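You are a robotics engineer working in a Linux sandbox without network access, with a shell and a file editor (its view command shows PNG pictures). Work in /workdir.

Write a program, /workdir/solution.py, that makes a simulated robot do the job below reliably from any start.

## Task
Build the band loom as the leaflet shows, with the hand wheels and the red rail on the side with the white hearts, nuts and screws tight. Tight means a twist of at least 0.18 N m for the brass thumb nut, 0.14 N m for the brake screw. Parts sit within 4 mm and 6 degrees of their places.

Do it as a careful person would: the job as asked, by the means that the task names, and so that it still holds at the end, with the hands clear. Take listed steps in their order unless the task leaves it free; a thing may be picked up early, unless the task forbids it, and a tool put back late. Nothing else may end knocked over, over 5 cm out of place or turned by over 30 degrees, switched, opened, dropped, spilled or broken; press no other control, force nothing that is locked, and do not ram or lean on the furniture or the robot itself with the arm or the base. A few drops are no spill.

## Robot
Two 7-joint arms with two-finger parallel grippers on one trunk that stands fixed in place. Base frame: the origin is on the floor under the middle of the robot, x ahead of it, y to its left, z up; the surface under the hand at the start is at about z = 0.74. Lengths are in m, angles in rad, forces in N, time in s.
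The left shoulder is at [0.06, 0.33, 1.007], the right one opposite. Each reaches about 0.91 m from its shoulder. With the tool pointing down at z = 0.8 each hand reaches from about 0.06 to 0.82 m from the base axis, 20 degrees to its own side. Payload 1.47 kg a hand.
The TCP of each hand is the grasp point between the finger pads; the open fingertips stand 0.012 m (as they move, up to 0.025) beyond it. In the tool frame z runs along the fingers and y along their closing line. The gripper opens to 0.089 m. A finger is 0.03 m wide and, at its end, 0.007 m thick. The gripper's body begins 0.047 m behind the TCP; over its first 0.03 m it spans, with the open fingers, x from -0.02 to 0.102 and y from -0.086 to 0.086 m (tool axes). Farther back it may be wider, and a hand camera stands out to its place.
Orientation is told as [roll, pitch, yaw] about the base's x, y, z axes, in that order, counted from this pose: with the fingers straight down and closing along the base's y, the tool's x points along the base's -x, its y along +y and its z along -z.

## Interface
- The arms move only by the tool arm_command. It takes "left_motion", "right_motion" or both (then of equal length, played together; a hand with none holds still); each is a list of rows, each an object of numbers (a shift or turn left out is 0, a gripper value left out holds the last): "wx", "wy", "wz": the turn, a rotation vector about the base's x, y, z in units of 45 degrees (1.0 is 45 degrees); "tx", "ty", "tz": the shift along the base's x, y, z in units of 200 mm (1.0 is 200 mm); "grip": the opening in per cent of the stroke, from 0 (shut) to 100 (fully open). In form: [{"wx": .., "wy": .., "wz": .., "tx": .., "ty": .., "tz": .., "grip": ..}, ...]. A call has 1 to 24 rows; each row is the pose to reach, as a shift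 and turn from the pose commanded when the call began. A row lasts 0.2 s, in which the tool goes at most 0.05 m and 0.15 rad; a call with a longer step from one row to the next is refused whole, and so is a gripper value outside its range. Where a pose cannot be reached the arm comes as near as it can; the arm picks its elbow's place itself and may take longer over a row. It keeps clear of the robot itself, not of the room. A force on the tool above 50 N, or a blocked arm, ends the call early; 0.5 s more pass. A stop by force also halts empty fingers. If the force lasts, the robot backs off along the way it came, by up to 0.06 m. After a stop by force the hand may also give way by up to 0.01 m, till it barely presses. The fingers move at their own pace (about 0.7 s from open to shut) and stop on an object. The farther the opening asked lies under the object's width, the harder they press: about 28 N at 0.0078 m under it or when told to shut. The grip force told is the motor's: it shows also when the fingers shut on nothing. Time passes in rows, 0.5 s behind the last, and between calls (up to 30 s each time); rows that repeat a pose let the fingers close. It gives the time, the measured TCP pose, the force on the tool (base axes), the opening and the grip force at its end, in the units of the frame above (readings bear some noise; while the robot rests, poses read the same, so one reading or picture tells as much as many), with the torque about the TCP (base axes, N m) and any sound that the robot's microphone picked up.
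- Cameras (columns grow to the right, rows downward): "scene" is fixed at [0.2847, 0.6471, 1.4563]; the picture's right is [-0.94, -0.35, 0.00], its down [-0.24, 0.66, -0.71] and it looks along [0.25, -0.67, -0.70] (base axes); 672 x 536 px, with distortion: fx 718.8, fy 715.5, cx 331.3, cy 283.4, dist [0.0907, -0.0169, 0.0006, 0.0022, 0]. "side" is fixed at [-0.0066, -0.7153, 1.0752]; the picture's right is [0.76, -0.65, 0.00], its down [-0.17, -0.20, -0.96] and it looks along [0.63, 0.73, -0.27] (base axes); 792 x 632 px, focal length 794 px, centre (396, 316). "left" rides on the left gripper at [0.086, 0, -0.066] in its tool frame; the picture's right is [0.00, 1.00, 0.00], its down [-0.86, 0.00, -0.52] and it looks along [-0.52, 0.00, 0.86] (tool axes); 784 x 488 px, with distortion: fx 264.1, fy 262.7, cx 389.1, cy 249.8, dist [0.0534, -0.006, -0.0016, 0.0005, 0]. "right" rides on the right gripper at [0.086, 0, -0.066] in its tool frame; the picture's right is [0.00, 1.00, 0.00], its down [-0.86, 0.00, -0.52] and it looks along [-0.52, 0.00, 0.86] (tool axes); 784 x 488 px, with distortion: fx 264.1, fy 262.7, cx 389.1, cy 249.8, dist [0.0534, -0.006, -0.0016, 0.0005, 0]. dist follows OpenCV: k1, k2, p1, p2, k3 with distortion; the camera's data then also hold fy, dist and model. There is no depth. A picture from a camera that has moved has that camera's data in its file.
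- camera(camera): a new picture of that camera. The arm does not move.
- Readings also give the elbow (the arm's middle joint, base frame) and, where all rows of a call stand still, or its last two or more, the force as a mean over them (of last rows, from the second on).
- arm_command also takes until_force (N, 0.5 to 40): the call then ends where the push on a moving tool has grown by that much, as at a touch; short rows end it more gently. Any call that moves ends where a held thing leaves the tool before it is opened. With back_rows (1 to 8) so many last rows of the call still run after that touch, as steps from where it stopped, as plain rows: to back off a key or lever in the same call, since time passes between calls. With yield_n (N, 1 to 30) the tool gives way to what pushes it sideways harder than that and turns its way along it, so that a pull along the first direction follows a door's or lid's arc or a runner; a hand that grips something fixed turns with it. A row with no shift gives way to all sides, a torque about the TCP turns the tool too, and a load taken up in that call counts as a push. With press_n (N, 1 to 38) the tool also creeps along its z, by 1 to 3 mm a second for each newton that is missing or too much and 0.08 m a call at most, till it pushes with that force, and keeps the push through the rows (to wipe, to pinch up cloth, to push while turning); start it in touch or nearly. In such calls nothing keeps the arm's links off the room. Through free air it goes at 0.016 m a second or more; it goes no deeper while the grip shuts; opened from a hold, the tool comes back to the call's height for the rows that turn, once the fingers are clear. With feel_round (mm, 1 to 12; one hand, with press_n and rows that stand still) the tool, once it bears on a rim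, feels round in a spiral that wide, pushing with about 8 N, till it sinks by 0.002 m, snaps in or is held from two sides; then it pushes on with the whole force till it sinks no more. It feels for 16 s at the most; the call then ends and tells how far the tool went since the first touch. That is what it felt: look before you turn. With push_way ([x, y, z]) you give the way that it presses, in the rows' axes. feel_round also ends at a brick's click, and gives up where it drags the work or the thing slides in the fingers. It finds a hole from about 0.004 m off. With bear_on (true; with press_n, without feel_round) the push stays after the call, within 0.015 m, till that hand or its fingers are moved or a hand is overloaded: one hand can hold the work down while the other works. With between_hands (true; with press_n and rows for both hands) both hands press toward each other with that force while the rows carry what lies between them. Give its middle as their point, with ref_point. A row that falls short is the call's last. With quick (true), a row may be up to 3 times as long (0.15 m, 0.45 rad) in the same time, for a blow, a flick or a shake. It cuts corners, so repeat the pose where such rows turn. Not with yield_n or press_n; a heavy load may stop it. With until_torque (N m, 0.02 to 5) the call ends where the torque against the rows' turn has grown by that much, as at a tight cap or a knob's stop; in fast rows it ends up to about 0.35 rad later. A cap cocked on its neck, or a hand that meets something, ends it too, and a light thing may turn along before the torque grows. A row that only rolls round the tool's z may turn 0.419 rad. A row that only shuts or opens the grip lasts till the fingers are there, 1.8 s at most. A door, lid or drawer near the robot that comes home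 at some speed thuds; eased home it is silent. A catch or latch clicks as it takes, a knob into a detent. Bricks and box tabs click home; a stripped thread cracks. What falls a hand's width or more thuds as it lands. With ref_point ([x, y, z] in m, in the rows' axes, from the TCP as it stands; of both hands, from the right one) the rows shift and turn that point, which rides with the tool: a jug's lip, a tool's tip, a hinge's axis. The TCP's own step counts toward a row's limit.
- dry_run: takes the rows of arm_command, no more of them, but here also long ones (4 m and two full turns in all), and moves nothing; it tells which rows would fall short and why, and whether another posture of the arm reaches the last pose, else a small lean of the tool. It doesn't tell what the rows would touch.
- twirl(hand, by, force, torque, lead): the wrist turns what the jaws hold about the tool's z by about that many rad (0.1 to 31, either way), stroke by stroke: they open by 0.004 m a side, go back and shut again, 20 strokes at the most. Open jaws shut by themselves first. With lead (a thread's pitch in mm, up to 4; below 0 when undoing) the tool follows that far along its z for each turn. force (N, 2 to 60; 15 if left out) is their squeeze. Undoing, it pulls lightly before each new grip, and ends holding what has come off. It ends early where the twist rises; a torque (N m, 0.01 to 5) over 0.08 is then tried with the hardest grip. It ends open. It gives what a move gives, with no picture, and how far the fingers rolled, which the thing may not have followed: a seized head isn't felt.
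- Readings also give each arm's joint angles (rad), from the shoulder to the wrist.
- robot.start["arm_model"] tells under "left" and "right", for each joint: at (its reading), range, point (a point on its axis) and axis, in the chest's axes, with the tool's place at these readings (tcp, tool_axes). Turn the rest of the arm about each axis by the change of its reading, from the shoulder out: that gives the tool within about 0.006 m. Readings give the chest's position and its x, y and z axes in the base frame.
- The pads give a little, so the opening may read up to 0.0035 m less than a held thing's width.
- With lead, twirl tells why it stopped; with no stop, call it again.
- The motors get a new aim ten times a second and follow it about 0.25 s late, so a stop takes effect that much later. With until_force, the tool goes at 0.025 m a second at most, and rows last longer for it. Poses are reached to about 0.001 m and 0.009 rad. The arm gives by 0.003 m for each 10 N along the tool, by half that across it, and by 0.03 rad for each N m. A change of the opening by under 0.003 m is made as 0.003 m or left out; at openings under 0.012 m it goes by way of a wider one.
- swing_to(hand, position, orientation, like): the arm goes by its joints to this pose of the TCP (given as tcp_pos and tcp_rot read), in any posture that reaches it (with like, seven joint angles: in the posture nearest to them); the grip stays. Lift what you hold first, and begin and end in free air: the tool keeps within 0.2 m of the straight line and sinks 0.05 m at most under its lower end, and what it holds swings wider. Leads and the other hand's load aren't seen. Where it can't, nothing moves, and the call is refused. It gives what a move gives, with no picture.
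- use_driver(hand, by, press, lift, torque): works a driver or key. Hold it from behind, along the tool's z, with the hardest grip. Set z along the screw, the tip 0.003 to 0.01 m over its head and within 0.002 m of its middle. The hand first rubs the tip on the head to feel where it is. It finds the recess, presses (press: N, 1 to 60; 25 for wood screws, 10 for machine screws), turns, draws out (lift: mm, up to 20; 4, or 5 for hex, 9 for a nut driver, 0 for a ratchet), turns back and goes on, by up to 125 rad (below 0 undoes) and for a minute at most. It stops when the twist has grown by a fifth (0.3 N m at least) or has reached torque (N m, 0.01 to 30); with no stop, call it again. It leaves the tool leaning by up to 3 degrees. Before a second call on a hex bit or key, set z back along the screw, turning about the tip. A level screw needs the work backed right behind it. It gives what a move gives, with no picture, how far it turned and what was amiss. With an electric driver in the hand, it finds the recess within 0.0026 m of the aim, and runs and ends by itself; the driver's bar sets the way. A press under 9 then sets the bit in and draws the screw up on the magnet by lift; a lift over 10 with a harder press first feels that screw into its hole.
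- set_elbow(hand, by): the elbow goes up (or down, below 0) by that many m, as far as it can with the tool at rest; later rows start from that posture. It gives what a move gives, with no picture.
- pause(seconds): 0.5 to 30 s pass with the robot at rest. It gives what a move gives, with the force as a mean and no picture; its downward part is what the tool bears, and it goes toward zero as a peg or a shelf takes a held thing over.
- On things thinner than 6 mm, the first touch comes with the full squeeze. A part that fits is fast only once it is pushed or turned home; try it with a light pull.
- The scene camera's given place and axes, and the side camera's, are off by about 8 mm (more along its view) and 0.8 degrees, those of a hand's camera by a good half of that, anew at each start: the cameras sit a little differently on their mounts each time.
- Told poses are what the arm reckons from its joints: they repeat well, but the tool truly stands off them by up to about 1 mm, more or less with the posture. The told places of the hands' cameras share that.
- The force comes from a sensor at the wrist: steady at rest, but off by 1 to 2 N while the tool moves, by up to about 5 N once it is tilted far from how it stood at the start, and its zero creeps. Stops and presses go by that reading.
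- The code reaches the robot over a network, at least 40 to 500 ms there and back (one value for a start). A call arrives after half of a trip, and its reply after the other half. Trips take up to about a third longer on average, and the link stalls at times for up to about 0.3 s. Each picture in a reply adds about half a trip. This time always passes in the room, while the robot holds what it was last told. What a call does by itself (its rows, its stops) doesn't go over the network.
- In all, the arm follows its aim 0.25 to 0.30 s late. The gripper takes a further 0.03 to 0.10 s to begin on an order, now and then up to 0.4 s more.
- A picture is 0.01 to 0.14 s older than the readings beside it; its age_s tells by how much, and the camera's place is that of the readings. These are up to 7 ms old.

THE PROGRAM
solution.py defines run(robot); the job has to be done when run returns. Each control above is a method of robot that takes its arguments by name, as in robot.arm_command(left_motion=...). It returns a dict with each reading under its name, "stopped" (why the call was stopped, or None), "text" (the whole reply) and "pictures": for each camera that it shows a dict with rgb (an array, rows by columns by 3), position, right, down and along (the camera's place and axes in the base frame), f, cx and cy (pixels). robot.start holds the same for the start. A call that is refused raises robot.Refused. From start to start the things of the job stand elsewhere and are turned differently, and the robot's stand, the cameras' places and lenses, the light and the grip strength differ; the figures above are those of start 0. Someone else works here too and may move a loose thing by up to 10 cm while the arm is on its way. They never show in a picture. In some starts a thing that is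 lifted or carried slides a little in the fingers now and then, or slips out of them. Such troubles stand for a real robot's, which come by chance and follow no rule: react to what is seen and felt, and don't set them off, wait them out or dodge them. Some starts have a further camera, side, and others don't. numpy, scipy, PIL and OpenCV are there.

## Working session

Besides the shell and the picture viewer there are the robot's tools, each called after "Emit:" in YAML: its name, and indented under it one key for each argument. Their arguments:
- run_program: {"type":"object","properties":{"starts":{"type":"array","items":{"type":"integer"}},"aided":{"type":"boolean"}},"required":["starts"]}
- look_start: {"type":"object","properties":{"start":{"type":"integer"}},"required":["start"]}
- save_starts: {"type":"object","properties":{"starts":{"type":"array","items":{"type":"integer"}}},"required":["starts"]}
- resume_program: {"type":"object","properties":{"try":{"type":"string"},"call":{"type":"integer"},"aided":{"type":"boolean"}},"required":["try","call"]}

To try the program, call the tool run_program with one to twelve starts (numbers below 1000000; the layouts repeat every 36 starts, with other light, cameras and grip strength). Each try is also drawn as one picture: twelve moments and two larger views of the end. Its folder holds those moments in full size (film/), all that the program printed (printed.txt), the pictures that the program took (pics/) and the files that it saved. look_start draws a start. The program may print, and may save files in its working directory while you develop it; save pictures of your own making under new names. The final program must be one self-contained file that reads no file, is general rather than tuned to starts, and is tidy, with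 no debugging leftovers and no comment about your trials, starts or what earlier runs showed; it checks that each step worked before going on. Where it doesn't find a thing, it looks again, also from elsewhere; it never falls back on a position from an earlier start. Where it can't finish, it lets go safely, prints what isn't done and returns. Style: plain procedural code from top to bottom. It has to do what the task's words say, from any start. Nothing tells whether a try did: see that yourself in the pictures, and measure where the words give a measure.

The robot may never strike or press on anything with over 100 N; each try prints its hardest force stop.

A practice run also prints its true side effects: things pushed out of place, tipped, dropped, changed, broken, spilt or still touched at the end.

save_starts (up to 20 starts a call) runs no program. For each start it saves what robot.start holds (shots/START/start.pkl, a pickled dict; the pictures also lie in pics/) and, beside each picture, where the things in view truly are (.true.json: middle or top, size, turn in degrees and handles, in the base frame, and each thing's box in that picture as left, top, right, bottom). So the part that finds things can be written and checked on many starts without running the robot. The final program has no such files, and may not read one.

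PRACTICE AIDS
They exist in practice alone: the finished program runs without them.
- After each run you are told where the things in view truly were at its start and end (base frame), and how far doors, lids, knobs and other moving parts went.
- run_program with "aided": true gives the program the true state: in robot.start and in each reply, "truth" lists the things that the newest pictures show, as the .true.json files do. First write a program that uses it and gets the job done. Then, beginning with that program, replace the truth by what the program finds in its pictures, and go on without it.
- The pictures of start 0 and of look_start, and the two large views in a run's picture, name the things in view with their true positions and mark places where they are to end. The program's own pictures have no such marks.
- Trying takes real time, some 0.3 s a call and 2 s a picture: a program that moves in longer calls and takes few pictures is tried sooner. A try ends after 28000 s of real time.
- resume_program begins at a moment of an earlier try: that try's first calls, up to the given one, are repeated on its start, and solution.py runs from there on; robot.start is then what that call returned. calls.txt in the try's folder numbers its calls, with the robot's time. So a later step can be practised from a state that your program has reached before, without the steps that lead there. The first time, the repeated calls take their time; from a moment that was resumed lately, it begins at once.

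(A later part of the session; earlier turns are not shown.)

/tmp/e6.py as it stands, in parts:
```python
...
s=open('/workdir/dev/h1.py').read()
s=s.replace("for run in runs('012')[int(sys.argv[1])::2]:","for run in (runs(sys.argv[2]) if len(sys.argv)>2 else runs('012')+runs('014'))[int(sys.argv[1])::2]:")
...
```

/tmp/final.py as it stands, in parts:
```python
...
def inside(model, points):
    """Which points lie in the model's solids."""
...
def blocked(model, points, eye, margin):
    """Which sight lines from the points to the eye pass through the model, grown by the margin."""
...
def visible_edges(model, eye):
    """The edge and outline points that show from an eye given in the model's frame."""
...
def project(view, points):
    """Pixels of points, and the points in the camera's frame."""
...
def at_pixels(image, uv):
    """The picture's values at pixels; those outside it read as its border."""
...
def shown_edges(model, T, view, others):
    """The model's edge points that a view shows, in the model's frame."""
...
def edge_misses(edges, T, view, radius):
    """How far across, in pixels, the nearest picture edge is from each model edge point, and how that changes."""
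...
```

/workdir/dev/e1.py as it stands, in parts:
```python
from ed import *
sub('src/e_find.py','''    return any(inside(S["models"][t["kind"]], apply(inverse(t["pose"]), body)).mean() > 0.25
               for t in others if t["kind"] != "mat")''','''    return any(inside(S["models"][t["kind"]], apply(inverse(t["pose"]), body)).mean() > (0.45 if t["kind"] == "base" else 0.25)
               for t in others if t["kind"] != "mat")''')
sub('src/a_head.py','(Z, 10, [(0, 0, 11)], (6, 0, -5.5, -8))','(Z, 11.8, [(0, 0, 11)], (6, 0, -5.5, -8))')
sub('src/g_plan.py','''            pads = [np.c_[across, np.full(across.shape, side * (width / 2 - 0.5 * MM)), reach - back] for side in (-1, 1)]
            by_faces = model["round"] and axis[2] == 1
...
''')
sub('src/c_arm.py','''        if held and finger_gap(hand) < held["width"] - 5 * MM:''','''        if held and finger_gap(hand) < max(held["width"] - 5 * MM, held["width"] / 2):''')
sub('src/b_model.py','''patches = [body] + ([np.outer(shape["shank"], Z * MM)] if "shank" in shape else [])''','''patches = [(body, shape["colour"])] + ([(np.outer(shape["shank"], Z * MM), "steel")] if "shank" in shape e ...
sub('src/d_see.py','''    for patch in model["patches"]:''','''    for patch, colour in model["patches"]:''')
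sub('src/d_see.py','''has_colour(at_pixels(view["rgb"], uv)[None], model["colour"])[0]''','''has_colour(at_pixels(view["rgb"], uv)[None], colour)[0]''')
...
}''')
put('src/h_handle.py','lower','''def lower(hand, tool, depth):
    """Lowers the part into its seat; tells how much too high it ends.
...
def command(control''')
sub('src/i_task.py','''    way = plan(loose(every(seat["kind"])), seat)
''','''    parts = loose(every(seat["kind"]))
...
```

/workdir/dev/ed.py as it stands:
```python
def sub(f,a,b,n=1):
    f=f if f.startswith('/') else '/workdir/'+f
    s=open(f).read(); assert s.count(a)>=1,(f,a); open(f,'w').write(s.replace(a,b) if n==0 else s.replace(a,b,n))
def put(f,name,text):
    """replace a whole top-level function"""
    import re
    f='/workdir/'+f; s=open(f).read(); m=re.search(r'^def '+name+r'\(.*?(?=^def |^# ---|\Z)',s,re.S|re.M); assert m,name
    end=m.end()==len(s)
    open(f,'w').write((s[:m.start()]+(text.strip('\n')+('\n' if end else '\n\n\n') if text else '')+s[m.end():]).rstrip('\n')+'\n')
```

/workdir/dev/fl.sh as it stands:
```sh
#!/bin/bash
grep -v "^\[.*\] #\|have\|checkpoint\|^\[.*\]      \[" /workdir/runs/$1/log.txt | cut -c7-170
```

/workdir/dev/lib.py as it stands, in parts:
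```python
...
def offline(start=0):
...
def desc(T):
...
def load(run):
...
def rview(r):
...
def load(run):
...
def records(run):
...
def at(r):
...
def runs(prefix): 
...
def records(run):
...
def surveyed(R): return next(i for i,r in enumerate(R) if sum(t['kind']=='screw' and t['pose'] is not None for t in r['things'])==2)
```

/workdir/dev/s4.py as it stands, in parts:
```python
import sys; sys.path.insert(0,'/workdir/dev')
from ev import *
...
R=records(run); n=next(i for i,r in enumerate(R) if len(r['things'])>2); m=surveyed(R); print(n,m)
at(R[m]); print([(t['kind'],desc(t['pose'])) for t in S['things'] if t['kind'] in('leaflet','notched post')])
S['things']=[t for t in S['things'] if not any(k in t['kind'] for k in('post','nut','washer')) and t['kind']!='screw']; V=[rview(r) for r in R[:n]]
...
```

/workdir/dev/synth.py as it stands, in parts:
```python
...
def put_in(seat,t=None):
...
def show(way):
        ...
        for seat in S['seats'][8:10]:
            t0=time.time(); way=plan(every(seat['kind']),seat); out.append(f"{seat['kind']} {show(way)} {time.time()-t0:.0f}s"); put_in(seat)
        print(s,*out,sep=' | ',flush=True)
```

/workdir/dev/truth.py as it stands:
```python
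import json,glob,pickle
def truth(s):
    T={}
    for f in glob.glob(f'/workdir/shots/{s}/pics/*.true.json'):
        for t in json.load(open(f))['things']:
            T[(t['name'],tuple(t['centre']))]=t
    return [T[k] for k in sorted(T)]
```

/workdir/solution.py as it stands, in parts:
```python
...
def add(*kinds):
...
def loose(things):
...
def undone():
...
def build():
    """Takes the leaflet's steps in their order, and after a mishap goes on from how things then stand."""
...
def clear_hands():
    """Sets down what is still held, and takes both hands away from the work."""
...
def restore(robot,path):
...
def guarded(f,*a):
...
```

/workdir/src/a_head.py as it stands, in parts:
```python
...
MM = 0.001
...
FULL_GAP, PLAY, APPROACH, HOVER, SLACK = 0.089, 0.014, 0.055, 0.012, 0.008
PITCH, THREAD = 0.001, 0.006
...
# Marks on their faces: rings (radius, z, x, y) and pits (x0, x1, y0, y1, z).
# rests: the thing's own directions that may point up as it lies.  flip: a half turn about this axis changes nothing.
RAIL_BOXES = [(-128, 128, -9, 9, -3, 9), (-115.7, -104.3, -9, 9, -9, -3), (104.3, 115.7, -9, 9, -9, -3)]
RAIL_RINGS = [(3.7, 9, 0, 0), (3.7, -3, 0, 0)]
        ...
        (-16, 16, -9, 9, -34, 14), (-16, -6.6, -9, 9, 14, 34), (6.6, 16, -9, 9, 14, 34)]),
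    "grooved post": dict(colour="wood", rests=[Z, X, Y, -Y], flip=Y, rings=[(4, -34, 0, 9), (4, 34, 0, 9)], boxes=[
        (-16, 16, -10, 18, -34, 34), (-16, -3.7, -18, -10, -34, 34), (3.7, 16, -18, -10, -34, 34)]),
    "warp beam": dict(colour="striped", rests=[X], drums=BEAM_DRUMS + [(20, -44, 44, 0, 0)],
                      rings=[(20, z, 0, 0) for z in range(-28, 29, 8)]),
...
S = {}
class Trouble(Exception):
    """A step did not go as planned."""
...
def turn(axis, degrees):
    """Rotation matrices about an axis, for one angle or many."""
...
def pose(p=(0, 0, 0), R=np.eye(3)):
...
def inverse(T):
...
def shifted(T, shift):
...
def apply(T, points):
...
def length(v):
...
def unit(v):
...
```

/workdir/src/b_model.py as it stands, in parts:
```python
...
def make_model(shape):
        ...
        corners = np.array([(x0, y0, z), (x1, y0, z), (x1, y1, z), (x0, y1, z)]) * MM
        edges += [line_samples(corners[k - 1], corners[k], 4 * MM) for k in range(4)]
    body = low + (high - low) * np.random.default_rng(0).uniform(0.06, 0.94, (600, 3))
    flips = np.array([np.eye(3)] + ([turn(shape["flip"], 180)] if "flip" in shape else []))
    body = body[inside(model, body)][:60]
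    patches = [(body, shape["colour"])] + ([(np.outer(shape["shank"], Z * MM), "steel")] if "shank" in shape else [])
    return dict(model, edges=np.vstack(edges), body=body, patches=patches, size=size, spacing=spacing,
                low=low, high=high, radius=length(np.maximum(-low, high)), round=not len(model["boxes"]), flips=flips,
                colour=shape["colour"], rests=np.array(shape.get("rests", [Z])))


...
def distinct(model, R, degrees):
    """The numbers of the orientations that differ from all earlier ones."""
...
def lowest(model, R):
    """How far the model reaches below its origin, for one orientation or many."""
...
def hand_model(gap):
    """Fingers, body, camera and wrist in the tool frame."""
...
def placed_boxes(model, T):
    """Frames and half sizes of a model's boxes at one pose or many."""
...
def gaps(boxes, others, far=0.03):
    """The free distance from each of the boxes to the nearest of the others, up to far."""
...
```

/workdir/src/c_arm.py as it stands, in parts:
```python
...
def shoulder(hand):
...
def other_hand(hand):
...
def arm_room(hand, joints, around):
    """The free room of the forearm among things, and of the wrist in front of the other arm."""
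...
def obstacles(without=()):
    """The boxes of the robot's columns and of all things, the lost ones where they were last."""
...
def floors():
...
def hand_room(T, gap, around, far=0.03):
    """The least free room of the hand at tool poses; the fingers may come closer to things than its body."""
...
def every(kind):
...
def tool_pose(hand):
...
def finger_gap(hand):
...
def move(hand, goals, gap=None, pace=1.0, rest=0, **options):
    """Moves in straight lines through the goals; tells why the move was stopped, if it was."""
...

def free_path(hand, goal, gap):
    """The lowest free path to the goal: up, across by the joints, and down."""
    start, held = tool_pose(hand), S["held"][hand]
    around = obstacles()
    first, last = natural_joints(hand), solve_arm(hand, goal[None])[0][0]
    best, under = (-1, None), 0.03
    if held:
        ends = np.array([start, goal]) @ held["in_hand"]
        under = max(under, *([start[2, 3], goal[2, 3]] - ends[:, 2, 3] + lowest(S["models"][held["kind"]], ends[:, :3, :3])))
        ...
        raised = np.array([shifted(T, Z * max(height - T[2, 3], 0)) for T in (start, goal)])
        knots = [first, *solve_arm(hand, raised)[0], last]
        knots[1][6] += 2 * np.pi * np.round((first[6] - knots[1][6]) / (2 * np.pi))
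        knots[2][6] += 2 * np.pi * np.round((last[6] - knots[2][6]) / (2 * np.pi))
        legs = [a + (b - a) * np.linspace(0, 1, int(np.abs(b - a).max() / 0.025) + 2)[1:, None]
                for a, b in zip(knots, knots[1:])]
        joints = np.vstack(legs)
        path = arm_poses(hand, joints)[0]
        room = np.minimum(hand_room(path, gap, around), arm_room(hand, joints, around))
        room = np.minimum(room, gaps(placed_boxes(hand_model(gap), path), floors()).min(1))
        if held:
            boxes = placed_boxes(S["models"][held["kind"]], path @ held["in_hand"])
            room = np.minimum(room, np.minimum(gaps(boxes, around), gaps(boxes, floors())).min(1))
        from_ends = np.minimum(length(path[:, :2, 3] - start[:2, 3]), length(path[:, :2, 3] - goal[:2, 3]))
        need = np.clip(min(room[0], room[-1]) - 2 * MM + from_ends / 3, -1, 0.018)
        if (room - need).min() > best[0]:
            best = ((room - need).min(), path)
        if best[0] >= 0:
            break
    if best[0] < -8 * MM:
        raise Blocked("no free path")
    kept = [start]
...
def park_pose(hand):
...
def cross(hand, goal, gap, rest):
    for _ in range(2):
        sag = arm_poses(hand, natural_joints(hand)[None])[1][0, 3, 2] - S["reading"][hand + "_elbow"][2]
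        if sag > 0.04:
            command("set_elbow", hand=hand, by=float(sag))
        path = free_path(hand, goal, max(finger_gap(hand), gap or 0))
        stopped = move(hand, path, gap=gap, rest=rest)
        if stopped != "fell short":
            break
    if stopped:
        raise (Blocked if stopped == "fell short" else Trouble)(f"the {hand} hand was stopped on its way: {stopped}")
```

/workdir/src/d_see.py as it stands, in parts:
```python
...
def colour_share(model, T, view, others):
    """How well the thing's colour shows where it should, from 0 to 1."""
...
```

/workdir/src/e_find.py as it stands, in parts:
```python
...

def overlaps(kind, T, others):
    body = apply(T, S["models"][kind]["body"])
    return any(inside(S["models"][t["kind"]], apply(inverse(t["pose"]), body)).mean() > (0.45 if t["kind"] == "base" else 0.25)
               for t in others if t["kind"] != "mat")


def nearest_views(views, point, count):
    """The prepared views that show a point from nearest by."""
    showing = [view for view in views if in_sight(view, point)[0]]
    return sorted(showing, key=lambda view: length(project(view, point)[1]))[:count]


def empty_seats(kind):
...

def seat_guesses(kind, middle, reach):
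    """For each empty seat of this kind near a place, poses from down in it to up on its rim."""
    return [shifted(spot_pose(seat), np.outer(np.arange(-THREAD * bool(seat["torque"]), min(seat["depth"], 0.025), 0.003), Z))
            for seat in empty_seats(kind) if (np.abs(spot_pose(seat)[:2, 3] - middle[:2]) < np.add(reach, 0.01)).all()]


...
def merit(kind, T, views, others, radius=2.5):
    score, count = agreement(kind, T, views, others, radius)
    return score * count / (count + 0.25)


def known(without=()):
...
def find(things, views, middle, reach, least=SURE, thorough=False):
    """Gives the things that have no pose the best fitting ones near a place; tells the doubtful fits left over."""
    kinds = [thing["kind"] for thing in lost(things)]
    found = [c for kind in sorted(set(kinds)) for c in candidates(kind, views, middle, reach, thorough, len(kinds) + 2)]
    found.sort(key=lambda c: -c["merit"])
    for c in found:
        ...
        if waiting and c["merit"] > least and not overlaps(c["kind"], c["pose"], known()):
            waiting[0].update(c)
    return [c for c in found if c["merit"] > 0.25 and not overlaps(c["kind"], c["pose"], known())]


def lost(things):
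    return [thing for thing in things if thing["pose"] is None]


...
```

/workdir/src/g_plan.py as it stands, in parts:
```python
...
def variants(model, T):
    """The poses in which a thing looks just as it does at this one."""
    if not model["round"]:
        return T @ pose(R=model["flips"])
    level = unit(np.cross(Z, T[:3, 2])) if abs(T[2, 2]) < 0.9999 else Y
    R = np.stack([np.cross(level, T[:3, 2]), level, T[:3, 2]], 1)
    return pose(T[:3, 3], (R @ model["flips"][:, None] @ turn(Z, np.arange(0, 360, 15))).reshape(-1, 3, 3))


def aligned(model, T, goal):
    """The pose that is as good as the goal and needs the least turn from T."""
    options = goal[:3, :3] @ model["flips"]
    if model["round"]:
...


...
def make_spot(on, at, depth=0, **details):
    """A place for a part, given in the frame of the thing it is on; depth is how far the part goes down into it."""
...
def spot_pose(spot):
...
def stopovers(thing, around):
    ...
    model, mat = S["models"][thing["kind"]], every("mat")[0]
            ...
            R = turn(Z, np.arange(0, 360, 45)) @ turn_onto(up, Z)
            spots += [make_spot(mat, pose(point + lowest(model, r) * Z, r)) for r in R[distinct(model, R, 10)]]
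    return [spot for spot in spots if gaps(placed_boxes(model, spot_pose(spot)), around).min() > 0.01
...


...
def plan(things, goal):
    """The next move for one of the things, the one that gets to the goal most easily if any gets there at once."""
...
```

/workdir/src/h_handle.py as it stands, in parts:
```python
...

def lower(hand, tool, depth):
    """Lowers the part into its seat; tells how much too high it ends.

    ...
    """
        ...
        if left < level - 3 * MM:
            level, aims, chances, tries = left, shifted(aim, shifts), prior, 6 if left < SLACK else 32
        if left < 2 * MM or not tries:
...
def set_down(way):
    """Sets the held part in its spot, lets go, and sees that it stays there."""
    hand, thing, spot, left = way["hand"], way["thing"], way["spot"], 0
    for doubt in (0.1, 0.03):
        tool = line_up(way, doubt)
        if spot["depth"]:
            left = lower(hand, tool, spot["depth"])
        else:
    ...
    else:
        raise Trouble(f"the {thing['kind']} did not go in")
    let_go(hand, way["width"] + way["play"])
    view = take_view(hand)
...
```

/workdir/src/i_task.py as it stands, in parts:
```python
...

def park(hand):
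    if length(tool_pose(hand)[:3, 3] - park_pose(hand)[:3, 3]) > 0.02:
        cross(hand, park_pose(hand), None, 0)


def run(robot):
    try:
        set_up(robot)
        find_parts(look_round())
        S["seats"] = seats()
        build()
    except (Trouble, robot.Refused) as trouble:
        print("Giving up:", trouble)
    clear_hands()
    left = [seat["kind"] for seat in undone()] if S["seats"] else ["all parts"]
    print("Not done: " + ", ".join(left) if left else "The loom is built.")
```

View /workdir/pics/a.png

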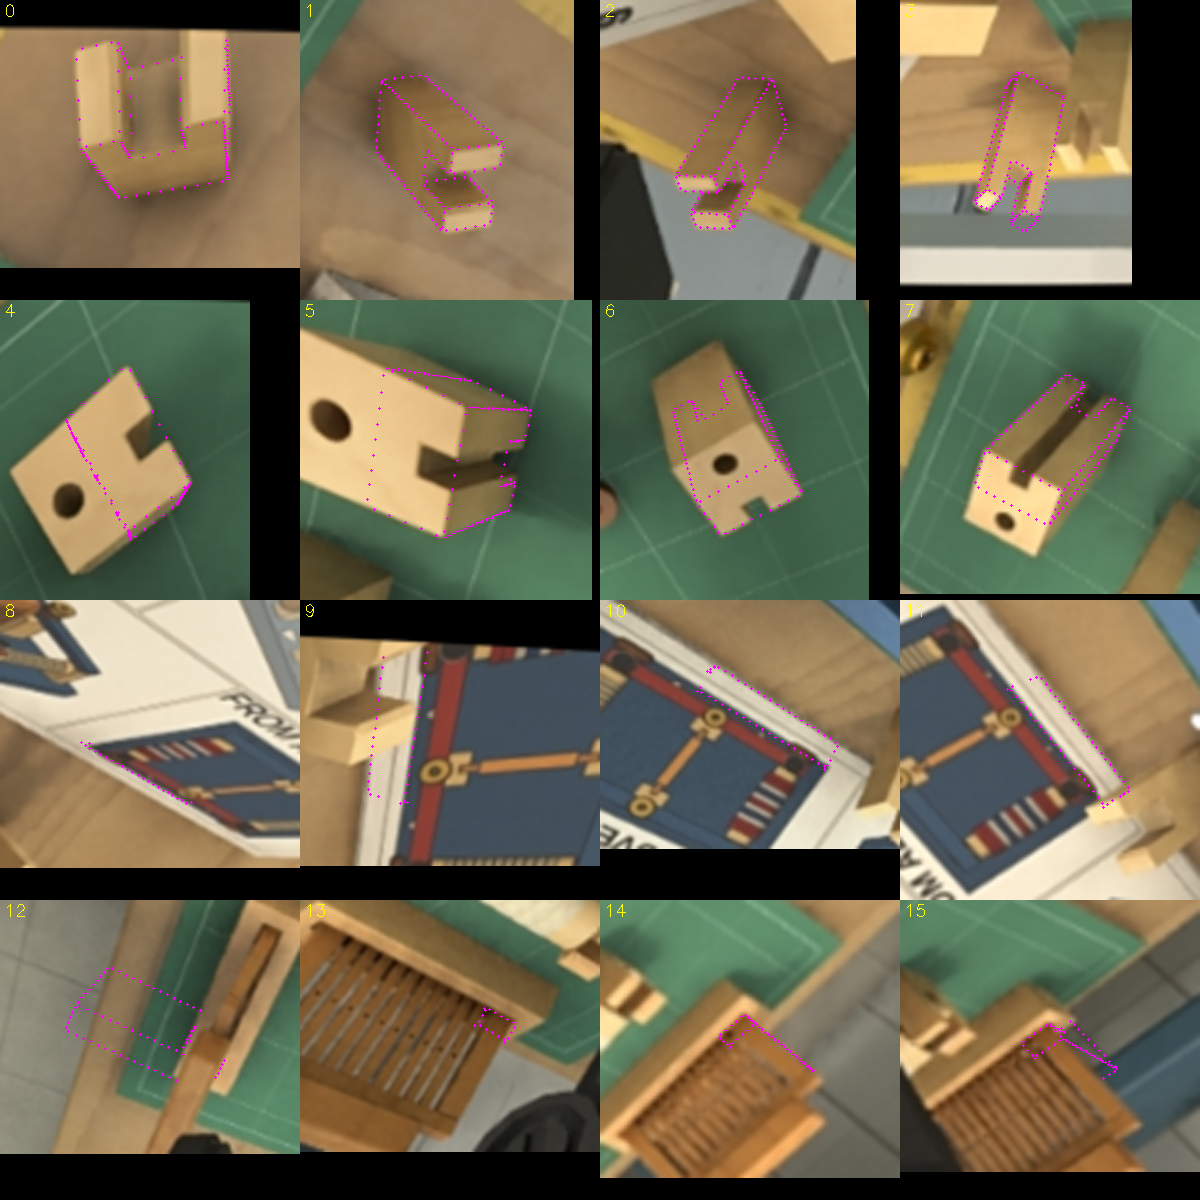

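```bash
cd /workdir; cat > dev/s5.py <<'E'
import sys; sys.path.insert(0,'/workdir/dev')
from ev import *
def groups(kind,T,views,others,radius=2.5):
    model=S['models'][kind]; tot=np.zeros((2,3))
    for view in views:
        edges=shown_edges(model,T,view,others)
        if len(edges)>5:
            e=edge_misses(edges,T,view,radius); on=(e["weight"] > 0) * np.exp(-(e["miss"] / (0.48 * radius)) ** 2)
            w=edges[:,3:]**2; tot+=[on@w,w.sum(0)]
    return tot[0]/tot[1],tot[1]/tot[1].sum()
R=records('018_start120')
for pics,later in (((49,50,51),52),):
    V=[at(R[i]) for i in pics]; at(R[later]); t=[t for t in every('notched post') if t['pose'][1,3]>0.44][0]
    print('false',desc(t['pose']),merit(t['kind'],t['pose'],V,known([t])),np.round(groups(t['kind'],t['pose'],V,known([t])),2).tolist())
for run in runs('016')+runs('018'):
    R=records(run); n=next(i for i,r in enumerate(R) if len(r['things'])>2); m=surveyed(R); at(R[m]); V=[rview(r) for r in R[:m]]; out=[]
    for t in known():
        if 'post' in t['kind'] or 'rail' in t['kind']:
            near=sorted([v for v in V if at_pixels(v['free'],project(v,t['pose'][:3,3])[0]) and project(v,t['pose'][:3,3])[1][2]>0.03],key=lambda v:length(project(v,t['pose'][:3,3])[1]))[:6]
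            g,w=groups(t['kind'],t['pose'],near,known([t])); out.append(f"{t['kind'][0]}{merit(t['kind'],t['pose'],near,known([t]))*100:.0f}:{g.min()/(g@w)*100:.0f}")
    print(run,*out)
E
python3 dev/s5.py
```

```text
false [413.6, 468.3, 755.2] yaw -170.5 tilt 90.0 0.4330638236152612 [[0.38, 0.21, 0.58], [0.2, 0.2, 0.6]]
016_start72 r83:67 b81:66 n77:91 n73:96 n69:91 n64:91 g77:90 g76:96
016_start73 r84:65 b77:63 n78:61 n76:81 n74:96 n72:87 g82:95 g74:99
016_start75 r83:69 b84:72 n74:98 n73:81 n73:76 n70:86 g79:93 g74:79
016_start77 r73:68 b74:75 n74:92 n71:90 n70:96 n63:93 g74:91 g68:91
018_start113 r84:70 b85:70 n78:92 n75:99 n74:85 n66:97 g80:92 g75:97
018_start114 r85:74 b81:65 n75:92 n75:97 n75:96 n74:86 g84:96 g75:78
018_start117 r85:71 b82:74 n77:61 n76:77 n76:92 n76:89 g81:94 g77:83
018_start120 r86:75 b81:68 n77:90 n73:85 n72:94 n56:17 g81:94 g56:79
018_start124 r78:52 b74:64 n75:92 n71:99 n67:97 n64:96 g72:87 g71:95
018_start125 r80:70 b83:70 n78:95 n76:86 n74:84 n72:94 g78:100 g76:92
018_start126 r82:63 b80:62 n72:90 n71:84 n64:94 n68:84 g80:96 g67:78
018_start127 r84:74 b84:66 n77:97 n75:94 n72:93 n67:77 g84:95 g81:91
018_start129 r85:74 b83:67 n78:97 n78:99 n76:96 n70:98 g83:97 g84:97
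018_start131 r79:61 b81:65 n75:95 n73:95 n72:93 n70:91 g80:95 g78:95
018_start138 r84:76 b81:69 n76:92 n77:98 n76:59 n75:54 g84:94 g83:94
```

```bash
cd /workdir; python3 - <<'E'
import sys; sys.path.insert(0,'dev')
from ed import *
put('src/d_see.py','agreement','''
def agreement(kind, T, views, others=(), radius=2.5, cap=np.inf):
    """How well the views bear out a thing at a pose, from 0 to 1, and how many whole views of it they hold.

    It counts no more than cap times what its edges along any one axis score, for stripes can mimic the long ones.
    """
    model, found, shown = S["models"][kind], np.zeros(3), np.zeros(3)
    for view in views:
        edges = shown_edges(model, T, view, others)
        if len(edges) > 5:
            e = edge_misses(edges, T, view, radius)
            shares = edges[:, 3:] ** 2 / len(visible_edges(model, apply(inverse(T), view["camera"][:3, 3])))
            on_edges = (e["weight"] > 0) * np.exp(-(e["miss"] / (0.48 * radius)) ** 2)
            found, shown = found + on_edges @ shares * colour_share(model, T, view, others), shown + shares.sum(0)
    score = found.sum() / max(shown.sum(), 1e-9)
    return min(score, cap * np.min((found + 0.05 * score + 1e-9) / (shown + 0.05))), shown.sum()
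''')
sub('src/e_find.py','agreement(kind, T, views, others, radius)','agreement(kind, T, views, others, radius, np.inf if S["models"][kind]["round"] else 1.5)')
put('src/e_find.py','overlaps','''
def overlaps(kind, T, others):
    """Whether a thing at a pose would lie in one of the others, or under the leaflet."""
    body = apply(T, S["models"][kind]["body"])
    for other in others:
        model, local = S["models"][other["kind"]], apply(inverse(other["pose"]), body)
        within = blocked(model, local, other["pose"][2, :3], 0) if other["kind"] == "leaflet" else inside(model, local)
        if within.mean() > {"base": 0.45, "leaflet": 0.6, "mat": 1}.get(other["kind"], 0.25):
            return True
    return False
''')
E
grep -n "overlaps" src/*.py | cut -c1-140
```

```text
src/e_find.py:172:def overlaps(kind, T, others):
src/e_find.py:212:        if near and not overlaps(kind, tries[0], others):
src/e_find.py:216:        if len(found) == count or overlaps(kind, tries[0], [c for c in found if c["merit"] > SURE]):
src/e_find.py:245:        if waiting and c["merit"] > least and not overlaps(c["kind"], c["pose"], known()):
src/e_find.py:247:    return [c for c in found if c["merit"] > 0.25 and not overlaps(c["kind"], c["pose"], known())]
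src/f_survey.py:100:            if same and not overlaps(c["kind"], c["pose"], known()):
```

```bash
cd /workdir; python3 - <<'E'
import sys; sys.path.insert(0,'dev')
from ed import *
sub('src/e_find.py','blocked(model, local, other["pose"][2, :3], 0)','blocked(model, local, 9 * other["pose"][2, :3], 0)')
sub('src/a_head.py','''    "grooved post": dict(colour="wood", rests=[Z, X, Y, -Y], flip=Y, rings=[(4, -34, 0, 9), (4, 34, 0, 9)], boxes=[
        (-16, 16, -10, 18, -34, 34), (-16, -3.7, -18, -10, -34, 34), (3.7, 16, -18, -10, -34, 34)]),''',
'''    "grooved post": dict(
        colour="wood", rests=[Z, X, Y, -Y], flip=Y, footed=True, rings=[(4, -34, 0, 9), (4, 34, 0, 9)],
        boxes=[(-16, 16, -10, 18, -34, 34), (-16, -3.7, -18, -10, -34, 34), (3.7, 16, -18, -10, -34, 34)]),''')
sub('src/a_head.py','''# rests: the thing's own directions that may point up as it lies.  flip: a half turn about this axis changes nothing.
''','''# rests: the thing's own directions that may point up as it lies.  flip: a half turn about this axis doesn't show.
# footed: that half turn matters all the same, for it puts the thing on its head.
''')
sub('src/b_model.py','''rests=np.array(shape.get("rests", [Z])))''','''rests=np.array(shape["rests"]), footed="footed" in shape,
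                swaps=flips[:1] if "footed" in shape else flips)''')
sub('src/g_plan.py','''"""The poses in which a thing looks just as it does at this one."""
    if not model["round"]:
        return T @ pose(R=model["flips"])''','''"""The poses that are as good for a thing as this one."""
    if not model["round"]:
        return T @ pose(R=model["swaps"])''')
sub('src/g_plan.py','(R @ model["flips"][:, None]','(R @ model["swaps"][:, None]')
sub('src/g_plan.py','options = goal[:3, :3] @ model["flips"]','options = goal[:3, :3] @ model["swaps"]')
sub('src/g_plan.py','''            spots += [make_spot(mat, pose(point + lowest(model, r) * Z, r)) for r in R[distinct(model, R, 10)]]''',
'''            spots += [make_spot(mat, pose(point + lowest(model, r) * Z, r @ flip))
                      for r in R[distinct(model, R, 10)] for flip in model["flips"][:1 + model["footed"]]]''')
sub('src/e_find.py','''            waiting[0].update(c)
''','''            waiting[0].update(c)
            if S["models"][c["kind"]]["footed"]:
                tell_foot(waiting[0])
''')
sub('src/e_find.py','''def lost(things):''','''def tell_foot(thing):
    """A post's foot is the end that it was before; else the lower end or, if it has toppled, the one nearer the mat."""
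    T, last, mat = thing["pose"], thing.get("last"), every("mat")[0]
    ends = apply(inverse(mat["pose"]) @ T, np.outer([-0.03, 0.03], Z))
    upright = np.diff(3 * ends[:, 2] + (np.abs(ends[:, :2]) - S["models"]["mat"]["high"][:2]).max(1))[0]
    if last is not None and abs(last[:3, 2] @ T[:3, 2]) > 0.7:
        upright = last[:3, 2] @ T[:3, 2]
    if upright < 0:
        thing["pose"] = T @ pose(R=turn(Y, 180))
    if abs(T[2, 2]) < 0.8:
        thing["toppled"] = True


def lost(things):''')
put('src/e_find.py','seat_guesses','''
def likely_poses(kind, middle, reach):
    """Sets of poses near a place: where lost things of this kind were, and from down in each empty seat up to its rim."""
    sets = [thing["last"][None] for thing in lost(S["things"]) if thing["kind"] == kind and "last" in thing]
    for seat in empty_seats(kind):
        rises = np.arange(-THREAD * bool(seat["torque"]), min(seat["depth"], 0.025), 0.003)
        sets.append(shifted(spot_pose(seat), np.outer(rises, Z)))
    return [poses for poses in sets if (np.abs(poses[0, :2, 3] - middle[:2]) < np.add(reach, 0.01)).all()]
''')
sub('src/e_find.py','seat_guesses(kind, middle, reach):\n        near','likely_poses(kind, middle, reach):\n        near')
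sub('src/h_handle.py','def lower(hand, tool, depth):','def lower(hand, tool, depth, patience):')
sub('src/h_handle.py','6 if left < SLACK else 32','6 if left < SLACK else patience')
sub('src/h_handle.py','lower(hand, tool, spot["depth"])','lower(hand, tool, spot["depth"], 10 if thing.get("toppled") else 32)')
sub('src/h_handle.py','''    else:
        raise Trouble(f"the {thing['kind']} did not go in")''','''    else:
        if thing.get("toppled") and left < 0.02:
            thing["in_hand"] = thing["in_hand"] @ pose(R=turn(Y, 180))
        raise Trouble(f"the {thing['kind']} did not go in")''')
sub('src/h_handle.py','''"""Sets the held part in its spot, lets go, and sees that it stays there."""''','''"""Sets the held part in its spot, lets go, and sees that it stays there.

    A toppled post that will not enter its pit is taken to be on its head.
    """''')
sub('src/c_arm.py','''        room = np.minimum(hand_room(path, gap, around), arm_room(hand, joints, around))
        room = np.minimum(room, gaps(placed_boxes(hand_model(gap), path), floors()).min(1))
        if held:
            boxes = placed_boxes(S["models"][held["kind"]], path @ held["in_hand"])
            room = np.minimum(room, np.minimum(gaps(boxes, around), gaps(boxes, floors())).min(1))
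''','''        room = np.minimum(path_room(hand, path, gap, around), arm_room(hand, joints, around))
''')
sub('src/c_arm.py','''def free_path(''','''def path_room(hand, path, gap, around):
    """The free room of a hand, and of what it holds, at each tool pose."""
    held = S["held"][hand]
    room = np.minimum(hand_room(path, gap, around), gaps(placed_boxes(hand_model(gap), path), floors()).min(1))
    if held:
        boxes = placed_boxes(S["models"][held["kind"]], path @ held["in_hand"])
        room = np.minimum(room, np.minimum(gaps(boxes, around), gaps(boxes, floors())).min(1))
    return room


def free_path(''')
put('src/c_arm.py','travel','''
def park(hand):
    if length(tool_pose(hand)[:3, 3] - park_pose(hand)[:3, 3]) > 0.02:
        cross(hand, park_pose(hand), None, 0)


def travel(hand, goal, gap=None, rest=1):
    """Takes the hand to a pose through free air, with the other hand out of the way."""
    park(other_hand(hand))
    cross(hand, goal, gap, rest)


def make_room(hand):
    """Draws a hand that has got stuck away from the other arm, if nothing is in the way."""
    here = tool_pose(hand)
    away = unit((here[:3, 3] - shoulder(other_hand(hand))) * [1, 1, 0])
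    path = shifted(here, np.outer([0.015, 0.03, 0.045], away))
    if path_room(hand, path, finger_gap(hand), obstacles()).min() > 5 * MM:
        move(hand, path[-1])
''')
put('src/i_task.py','park','')
sub('src/c_arm.py','''    for _ in range(2):
        sag =''','''    for attempt in range(3):
        if attempt == 2:
            make_room(hand)
        sag =''')
E
python3 dev/build.py dev; python3 dev/undef.py solution.py; sed -n '/^def cross/,$p' src/c_arm.py
python3 - <<'E'
import sys; sys.path.insert(0,'/workdir/dev')
from synth import *
for run in ('016_start75','018_start114','018_start117','018_start120','018_start124','018_start126'):
    offline(int(run.split('start')[1])%36)
    fs=sorted(glob.glob(f'runs/{run}/state*.pkl'),key=lambda f:int(f.split('state')[-1][:-4]))
    S.update(pickle.load(open(fs[0],'rb')))
    for seat in S['seats'][:4]: put_in(seat)
    g=sorted(every('grooved post'),key=lambda t:-abs(t['pose'][2,2]))
    for t in g: tell_foot(t)
    put_in(S['seats'][4],g[0]); t=g[1]; seat=S['seats'][5]; print(run,t['pose'][:3,2].round(2))
    for k in range(4):
        t0=time.time(); way=plan([t],seat); print('  ',show(way),desc(spot_pose(way['spot'])),f'{time.time()-t0:.0f}s')
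        if way['cost']>99 or way['spot'] is seat: break
        t['pose']=way['put']@inverse(way['grip'])
t['pose']=pose([0.365,0.24,0.782],turn(Y,180)); print('inverted')
for k in range(4):
    t0=time.time(); way=plan([t],seat); print('  ',show(way),desc(spot_pose(way['spot'])),f'{time.time()-t0:.0f}s')
    if way['cost']>99 or way['spot'] is seat: break
    t['pose']=way['put']@inverse(way['grip'])
E
```

```text
undefined show_truth {'NAMES'}
unused {'restore', 'show_truth'}
def cross(hand, goal, gap, rest):
    for attempt in range(3):
        if attempt == 2:
            make_room(hand)
        sag = arm_poses(hand, natural_joints(hand)[None])[1][0, 3, 2] - S["reading"][hand + "_elbow"][2]
        if sag > 0.04:
            command("set_elbow", hand=hand, by=float(sag))
        path = free_path(hand, goal, max(finger_gap(hand), gap or 0))
        stopped = move(hand, path, gap=gap, rest=rest)
        if stopped != "fell short":
            break
    if stopped:
        raise (Blocked if stopped == "fell short" else Trouble)(f"the {hand} hand was stopped on its way: {stopped}")
016_start75 [0.88 0.48 0.  ]
   6.4 left stop grip [-21.0, 0.0, -21.0] w36 take [0.0, 0.0, -151.0] put [0.0, -0.0, -135.0] [524.9, 254.4, 764.0] yaw -61.1 tilt 90.0 7s
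   4.8 left stop grip [-15.0, 0.0, 36.0] w36 take [-0.0, 45.0, 45.0] put [0.0, -45.0, 135.0] [389.9, 359.3, 782.0] yaw 135.0 tilt 0.0 2s
   1.6 left final grip [-0.0, 0.0, 43.0] w32 take [0.0, -0.0, -135.0] put [0.0, 0.0, -180.0] [501.0, 29.2, 790.0] yaw 90.0 tilt 0.0 0s
018_start114 [ 0.97 -0.23  0.  ]
   5.0 left stop grip [-0.0, 22.0, -0.0] w32 take [0.0, -0.0, -13.0] put [0.0, 0.0, 135.0] [305.0, -170.1, 766.0] yaw -135.0 tilt 90.0 2s
   3.4 right final grip [-0.0, 15.0, 36.0] w32 take [0.0, 45.0, 135.0] put [-0.0, -45.0, -0.0] [401.2, 129.8, 790.0] yaw 90.0 tilt 0.0 2s
018_start117 [ 0.98 -0.21 -0.  ]
   5.1 left stop grip [-0.0, 22.0, -21.0] w32 take [-0.0, -0.0, 168.0] put [-0.0, 0.0, 90.0] [340.3, -179.8, 766.0] yaw 0.0 tilt 90.0 1s
   3.6 right final grip [-0.0, 15.0, 36.0] w32 take [0.0, 45.0, -90.0] put [-0.0, -45.0, 0.0] [451.1, 30.3, 790.0] yaw 90.0 tilt 0.0 2s
018_start120 [ 0.58 -0.69  0.43]
   6.5 left stop grip [21.0, 0.0, 6.0] w36 take [-5.0, 10.0, 131.0] put [-0.0, -15.0, 90.0] [339.5, 344.4, 764.0] yaw 104.9 tilt 90.0 7s
   4.8 left stop grip [15.0, 0.0, 15.0] w36 take [0.0, 45.0, -90.0] put [0.0, -45.0, -90.0] [339.5, 344.4, 782.0] yaw 90.0 tilt 0.0 2s
   1.6 left final grip [-0.0, 0.0, 43.0] w32 take [0.0, 0.0, -180.0] put [0.0, 0.0, -180.0] [450.5, 29.6, 790.0] yaw 90.0 tilt 0.0 0s
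018_start124 [ 0.96 -0.27  0.  ]
   6.4 left stop grip [21.0, 0.0, -6.0] w36 take [0.0, 15.0, 165.0] put [0.0, 15.0, 180.0] [560.4, 154.1, 764.0] yaw 129.3 tilt 90.0 7s
   4.8 left stop grip [18.0, 0.0, 11.0] w36 take [0.0, -30.0, 180.0] put [-0.0, 60.0, 45.0] [440.4, 124.4, 782.0] yaw 44.8 tilt 0.0 2s
   1.6 left final grip [-0.0, 0.0, 43.0] w32 take [0.0, 0.0, 135.0] put [0.0, -0.0, 180.0] [550.8, -70.6, 790.0] yaw 89.8 tilt 0.0 0s
018_start126 [ 0.88 -0.48  0.  ]
   6.4 left stop grip [-13.0, 0.0, -0.0] w36 take [-0.0, 0.0, 152.0] put [0.0, 0.0, -90.0] [365.6, 240.4, 764.0] yaw 29.9 tilt 90.0 9s
   4.8 left stop grip [-15.0, 0.0, 36.0] w36 take [-0.0, 45.0, 90.0] put [-0.0, -45.0, -180.0] [365.6, 240.4, 782.0] yaw -180.0 tilt 0.0 2s
   1.6 right final grip [-0.0, 0.0, 43.0] w32 take [0.0, 0.0, -90.0] put [-0.0, 0.0, -180.0] [401.4, 30.3, 790.0] yaw 90.0 tilt 0.0 0s
inverted
   8.4 left stop grip [-0.0, 15.0, -36.0] w32 take [0.0, -45.0, -90.0] put [-0.0, 45.0, 90.0] [365.6, 240.4, 766.0] yaw 0.0 tilt 90.0 8s
   5.0 left stop grip [-0.0, 14.0, -0.0] w32 take [0.0, 0.0, -90.0] put [-0.0, 0.0, 135.0] [305.7, -194.6, 766.0] yaw -135.0 tilt 90.0 2s
   3.5 right final grip [-0.0, 15.0, 36.0] w32 take [-0.0, 45.0, 135.0] put [0.0, -45.0, 0.0] [401.4, 30.3, 790.0] yaw 90.0 tilt 0.0 2s
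```

```bash
cd /workdir; grep -n "checkpoint" runs/018_start126/log.txt | sed -n 5,20p; cat > dev/res.py <<'E'
import sys; sys.path.insert(0,'/workdir/dev')
import lib,rec
from lib import *
def main(robot):
    rec.restore(robot,'STATE')
    for t in known():
        if t['kind']=='grooved post' and loose([t]): tell_foot(t)
    S['seats']=S['seats'][:UPTO]
    try: build()
    except Trouble as e: print('gave up',e)
    clear_hands(); print('undone',[s['kind'] for s in undone()])
def run(robot): rec.guarded(main,robot)
E
cat > dev/res.sh <<'E'
#!/bin/bash
# res.sh run call upto
sed "s#STATE#/workdir/runs/$1/state$2.pkl#; s#UPTO#$3#" /workdir/dev/res.py > /workdir/solution.py
E
chmod +x dev/res.sh
```

```text
177:[ 935  319] === checkpoint 118 grooved post 279MB cpu 120
203:[1021  370] === checkpoint 136 grooved post 279MB cpu 122
223:[1064  404] === checkpoint 151 grooved post 279MB cpu 126
487:[1918  743] === checkpoint 328 grooved post 279MB cpu 133
612:[2297  910] === checkpoint 413 warp beam 279MB cpu 136
635:[2340  941] === checkpoint 428 cloth beam 279MB cpu 137
658:[2382  973] === checkpoint 443 red rail 279MB cpu 139
682:[2428 1008] === checkpoint 459 blue rail 279MB cpu 141
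702:[2465 1043] === checkpoint 474 blue rail 279MB cpu 144
711:[2483 1059] === checkpoint 480 blue rail 279MB cpu 148
720:[2501 1074] === checkpoint 486 blue rail 279MB cpu 152
729:[2519 1090] === checkpoint 492 blue rail 279MB cpu 155
738:[2538 1104] === checkpoint 498 blue rail 279MB cpu 159
747:[2556 1120] === checkpoint 504 blue rail 279MB cpu 162
756:[2574 1135] === checkpoint 510 blue rail 279MB cpu 165
765:[2589 1150] === checkpoint 516 blue rail 279MB cpu 169
```

```bash
cd /workdir; dev/res.sh 018_start126 474 10; cat solution.py | head -8
```

```text
import sys; sys.path.insert(0,'/workdir/dev')
import lib,rec
from lib import *
def main(robot):
    rec.restore(robot,'/workdir/runs/018_start126/state474.pkl')
    for t in known():
        if t['kind']=='grooved post' and loose([t]): tell_foot(t)
    S['seats']=S['seats'][:10]
```

Emit:
resume_program:
  try: "018_start126"
  call: 474
  aided: true

```text
start 126: the program ran to its end; ended at 1153 s after 44 calls; force stops 0; side effects: none; picture: runs/019_start126/film.png
truly, at the start (base frame, m): notched post middle [0.608, 0.339, 0.782], turned -123.0 degrees; notched post middle [0.427, 0.411, 0.782], turned -31.0 degrees; notched post middle [0.541, 0.326, 0.782], turned 77.0 degrees; notched post middle [0.675, 0.35, 0.774], turned 116.0 degrees; grooved post middle [0.531, 0.397, 0.782], turned -13.0 degrees; wooden washer middle [0.448, 0.256, 0.752], turned -176.0 degrees; grooved post middle [0.669, 0.412, 0.756], turned 131.0 degrees; wooden washer middle [0.41, 0.32, 0.752], turned -90.0 degrees; warp beam middle [0.462, -0.195, 0.77], turned -90.0 degrees; cloth beam middle [0.462, -0.265, 0.77], turned -90.0 degrees; brake rail middle [0.315, 0.03, 0.757], turned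 -90.0 degrees; plain rail middle [0.623, -0.002, 0.753], turned 83.0 degrees; rigid heddle middle [0.51, -0.355, 0.796], turned -90.0 degrees; brass thumb nut middle [0.292, 0.239, 0.755], turned 102.0 degrees; brass thumb nut middle [0.563, 0.449, 0.755], turned -52.0 degrees; brake screw middle [0.407, -0.331, 0.761], turned 173.0 degrees
truly, at the end (base frame, m): notched post middle [0.525, 0.14, 0.79], turned -90.0 degrees; notched post middle [0.389, 0.14, 0.79], turned -90.0 degrees; notched post middle [0.525, -0.08, 0.79], turned 90.0 degrees; notched post middle [0.389, -0.08, 0.79], turned 90.0 degrees; grooved post middle [0.516, 0.03, 0.79], turned -90.0 degrees; wooden washer middle [0.448, 0.256, 0.752], turned -176.0 degrees; grooved post middle [0.398, 0.03, 0.79], turned -90.0 degrees; wooden washer middle [0.41, 0.32, 0.752], turned -90.0 degrees; warp beam middle [0.449, 0.14, 0.81], turned -90.0 degrees; cloth beam middle [0.448, -0.079, 0.81], turned -90.0 degrees; brake rail middle [0.389, 0.03, 0.827], turned -90.0 degrees; plain rail middle [0.524, 0.03, 0.827], turned 90.0 degrees; rigid heddle middle [0.51, -0.355, 0.796], turned -90.0 degrees; brass thumb nut middle [0.292, 0.239, 0.755], turned 102.0 degrees; brass thumb nut middle [0.563, 0.449, 0.755], turned -52.0 degrees; brake screw middle [0.407, -0.329, 0.761], turned 89.0 degrees
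undone []
```

```bash
cd /workdir; bash dev/fl.sh 019_start126
```

```text
1044] PLAN blue rail right 8.7 stop
1060] pick blue rail 0.88 [-0.2 -0.6 -0.  -0.2 -0.4 -0.1] [642.0, 22.0, 748.9] yaw 92.7 tilt 90.0
1073] in hand 0.78 [-0.2  0.6 -0.1  0.4] 0.76 [  0.1   0.6  -2.1 -11.9] 
1083] placed 0.83 [  0.2   0.2  -1.6 -15.9  -9.    4.8]
1083] PLAN blue rail right 5.3 final
1088] pick blue rail 0.74 [ 0.  -0.4 -0.1 20.2  1.4 -7. ] [470.8, -260.9, 784.2] yaw 179.9 tilt 45.2
1101] in hand 0.60 [ 0.1  0.2  0.1 -0.3] 0.71 [-0.1  1.1 -4.5 -7.2] SLID
1101] loom [0.92 0.89] [ 0.4  0.5 -1. ]
1104] in hand 0.84 [ 1.5 -0.3  0.   0. ] 0.65 [-0.3 -0.3 -2.5 39.2] 
1104] loom [0.92 0.89] [-0.2  0.3  0.1]
1120] left -3.0 aim, at [ 0.   0.  -1.   0.2] push [-2.7  0.2]
1123] loom [0.84 0.81] [-0.1 -0.1 -2.3]
1123] placed 0.67 [-0.8 -0.8 -0.   0.3 -0.   5.5]
1148] loom [0.7  0.67] [-0.2  0.1  1.1]
1148]    round red rail 0.81 2.61 [ 0.  -0.6  0.  -0.2  0.5  1.4]
1148]    round blue rail 0.82 2.46 [ 0.3  0.4  0.  -0.2 -0.  -5. ]
1152] END
```

View /workdir/runs/019_start126/film.png

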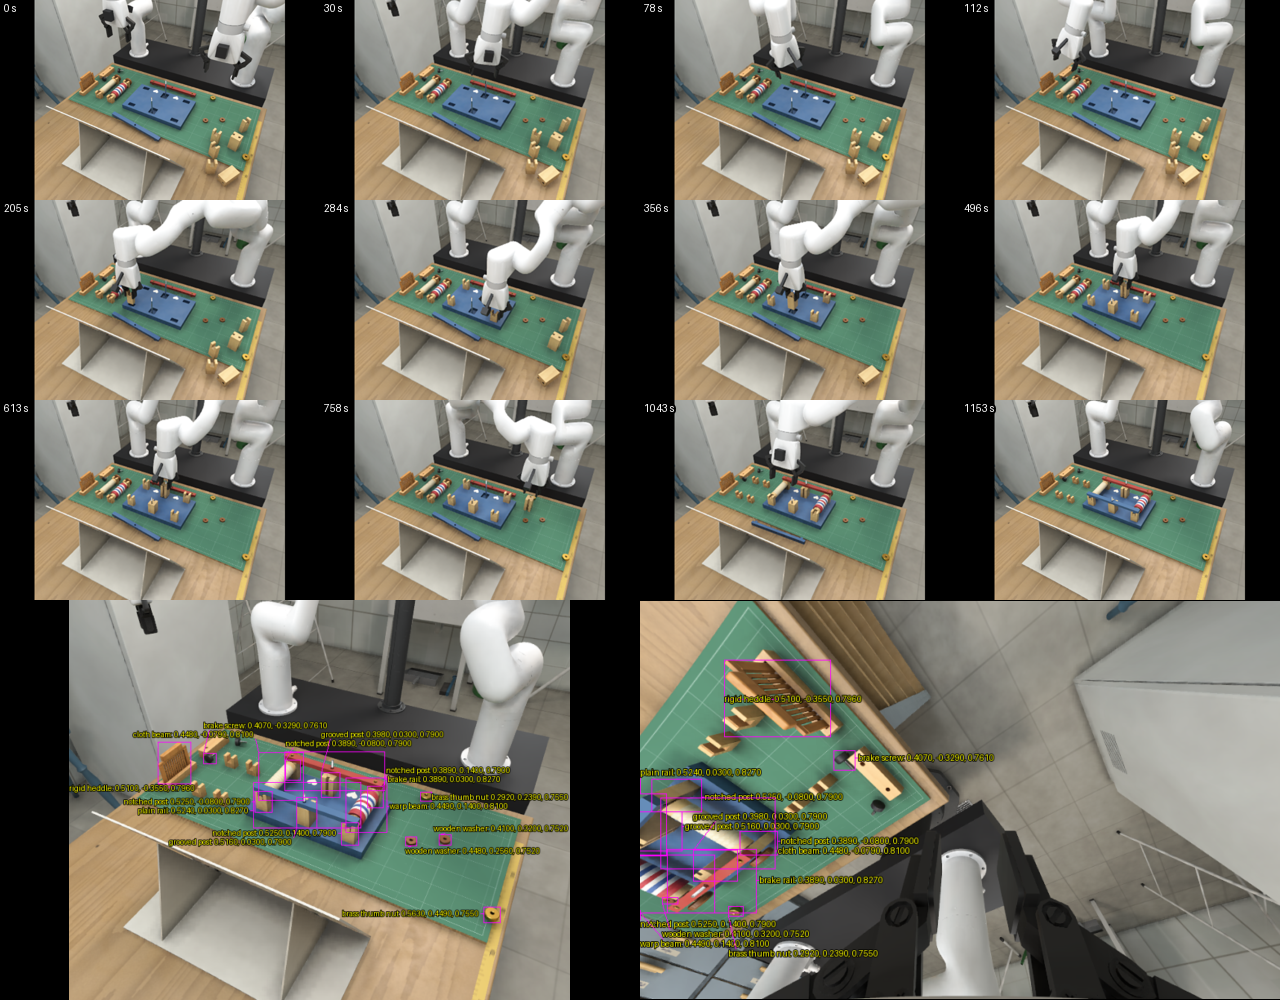

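```bash
cd /workdir; python3 dev/build.py dev; python3 -c "import ast;ast.parse(open('solution.py').read())"; df -h /workdir | tail -1; du -sh runs
```

```text
/dev/vda        252G  6.9G   75G   9% /
5.0G	runs
```

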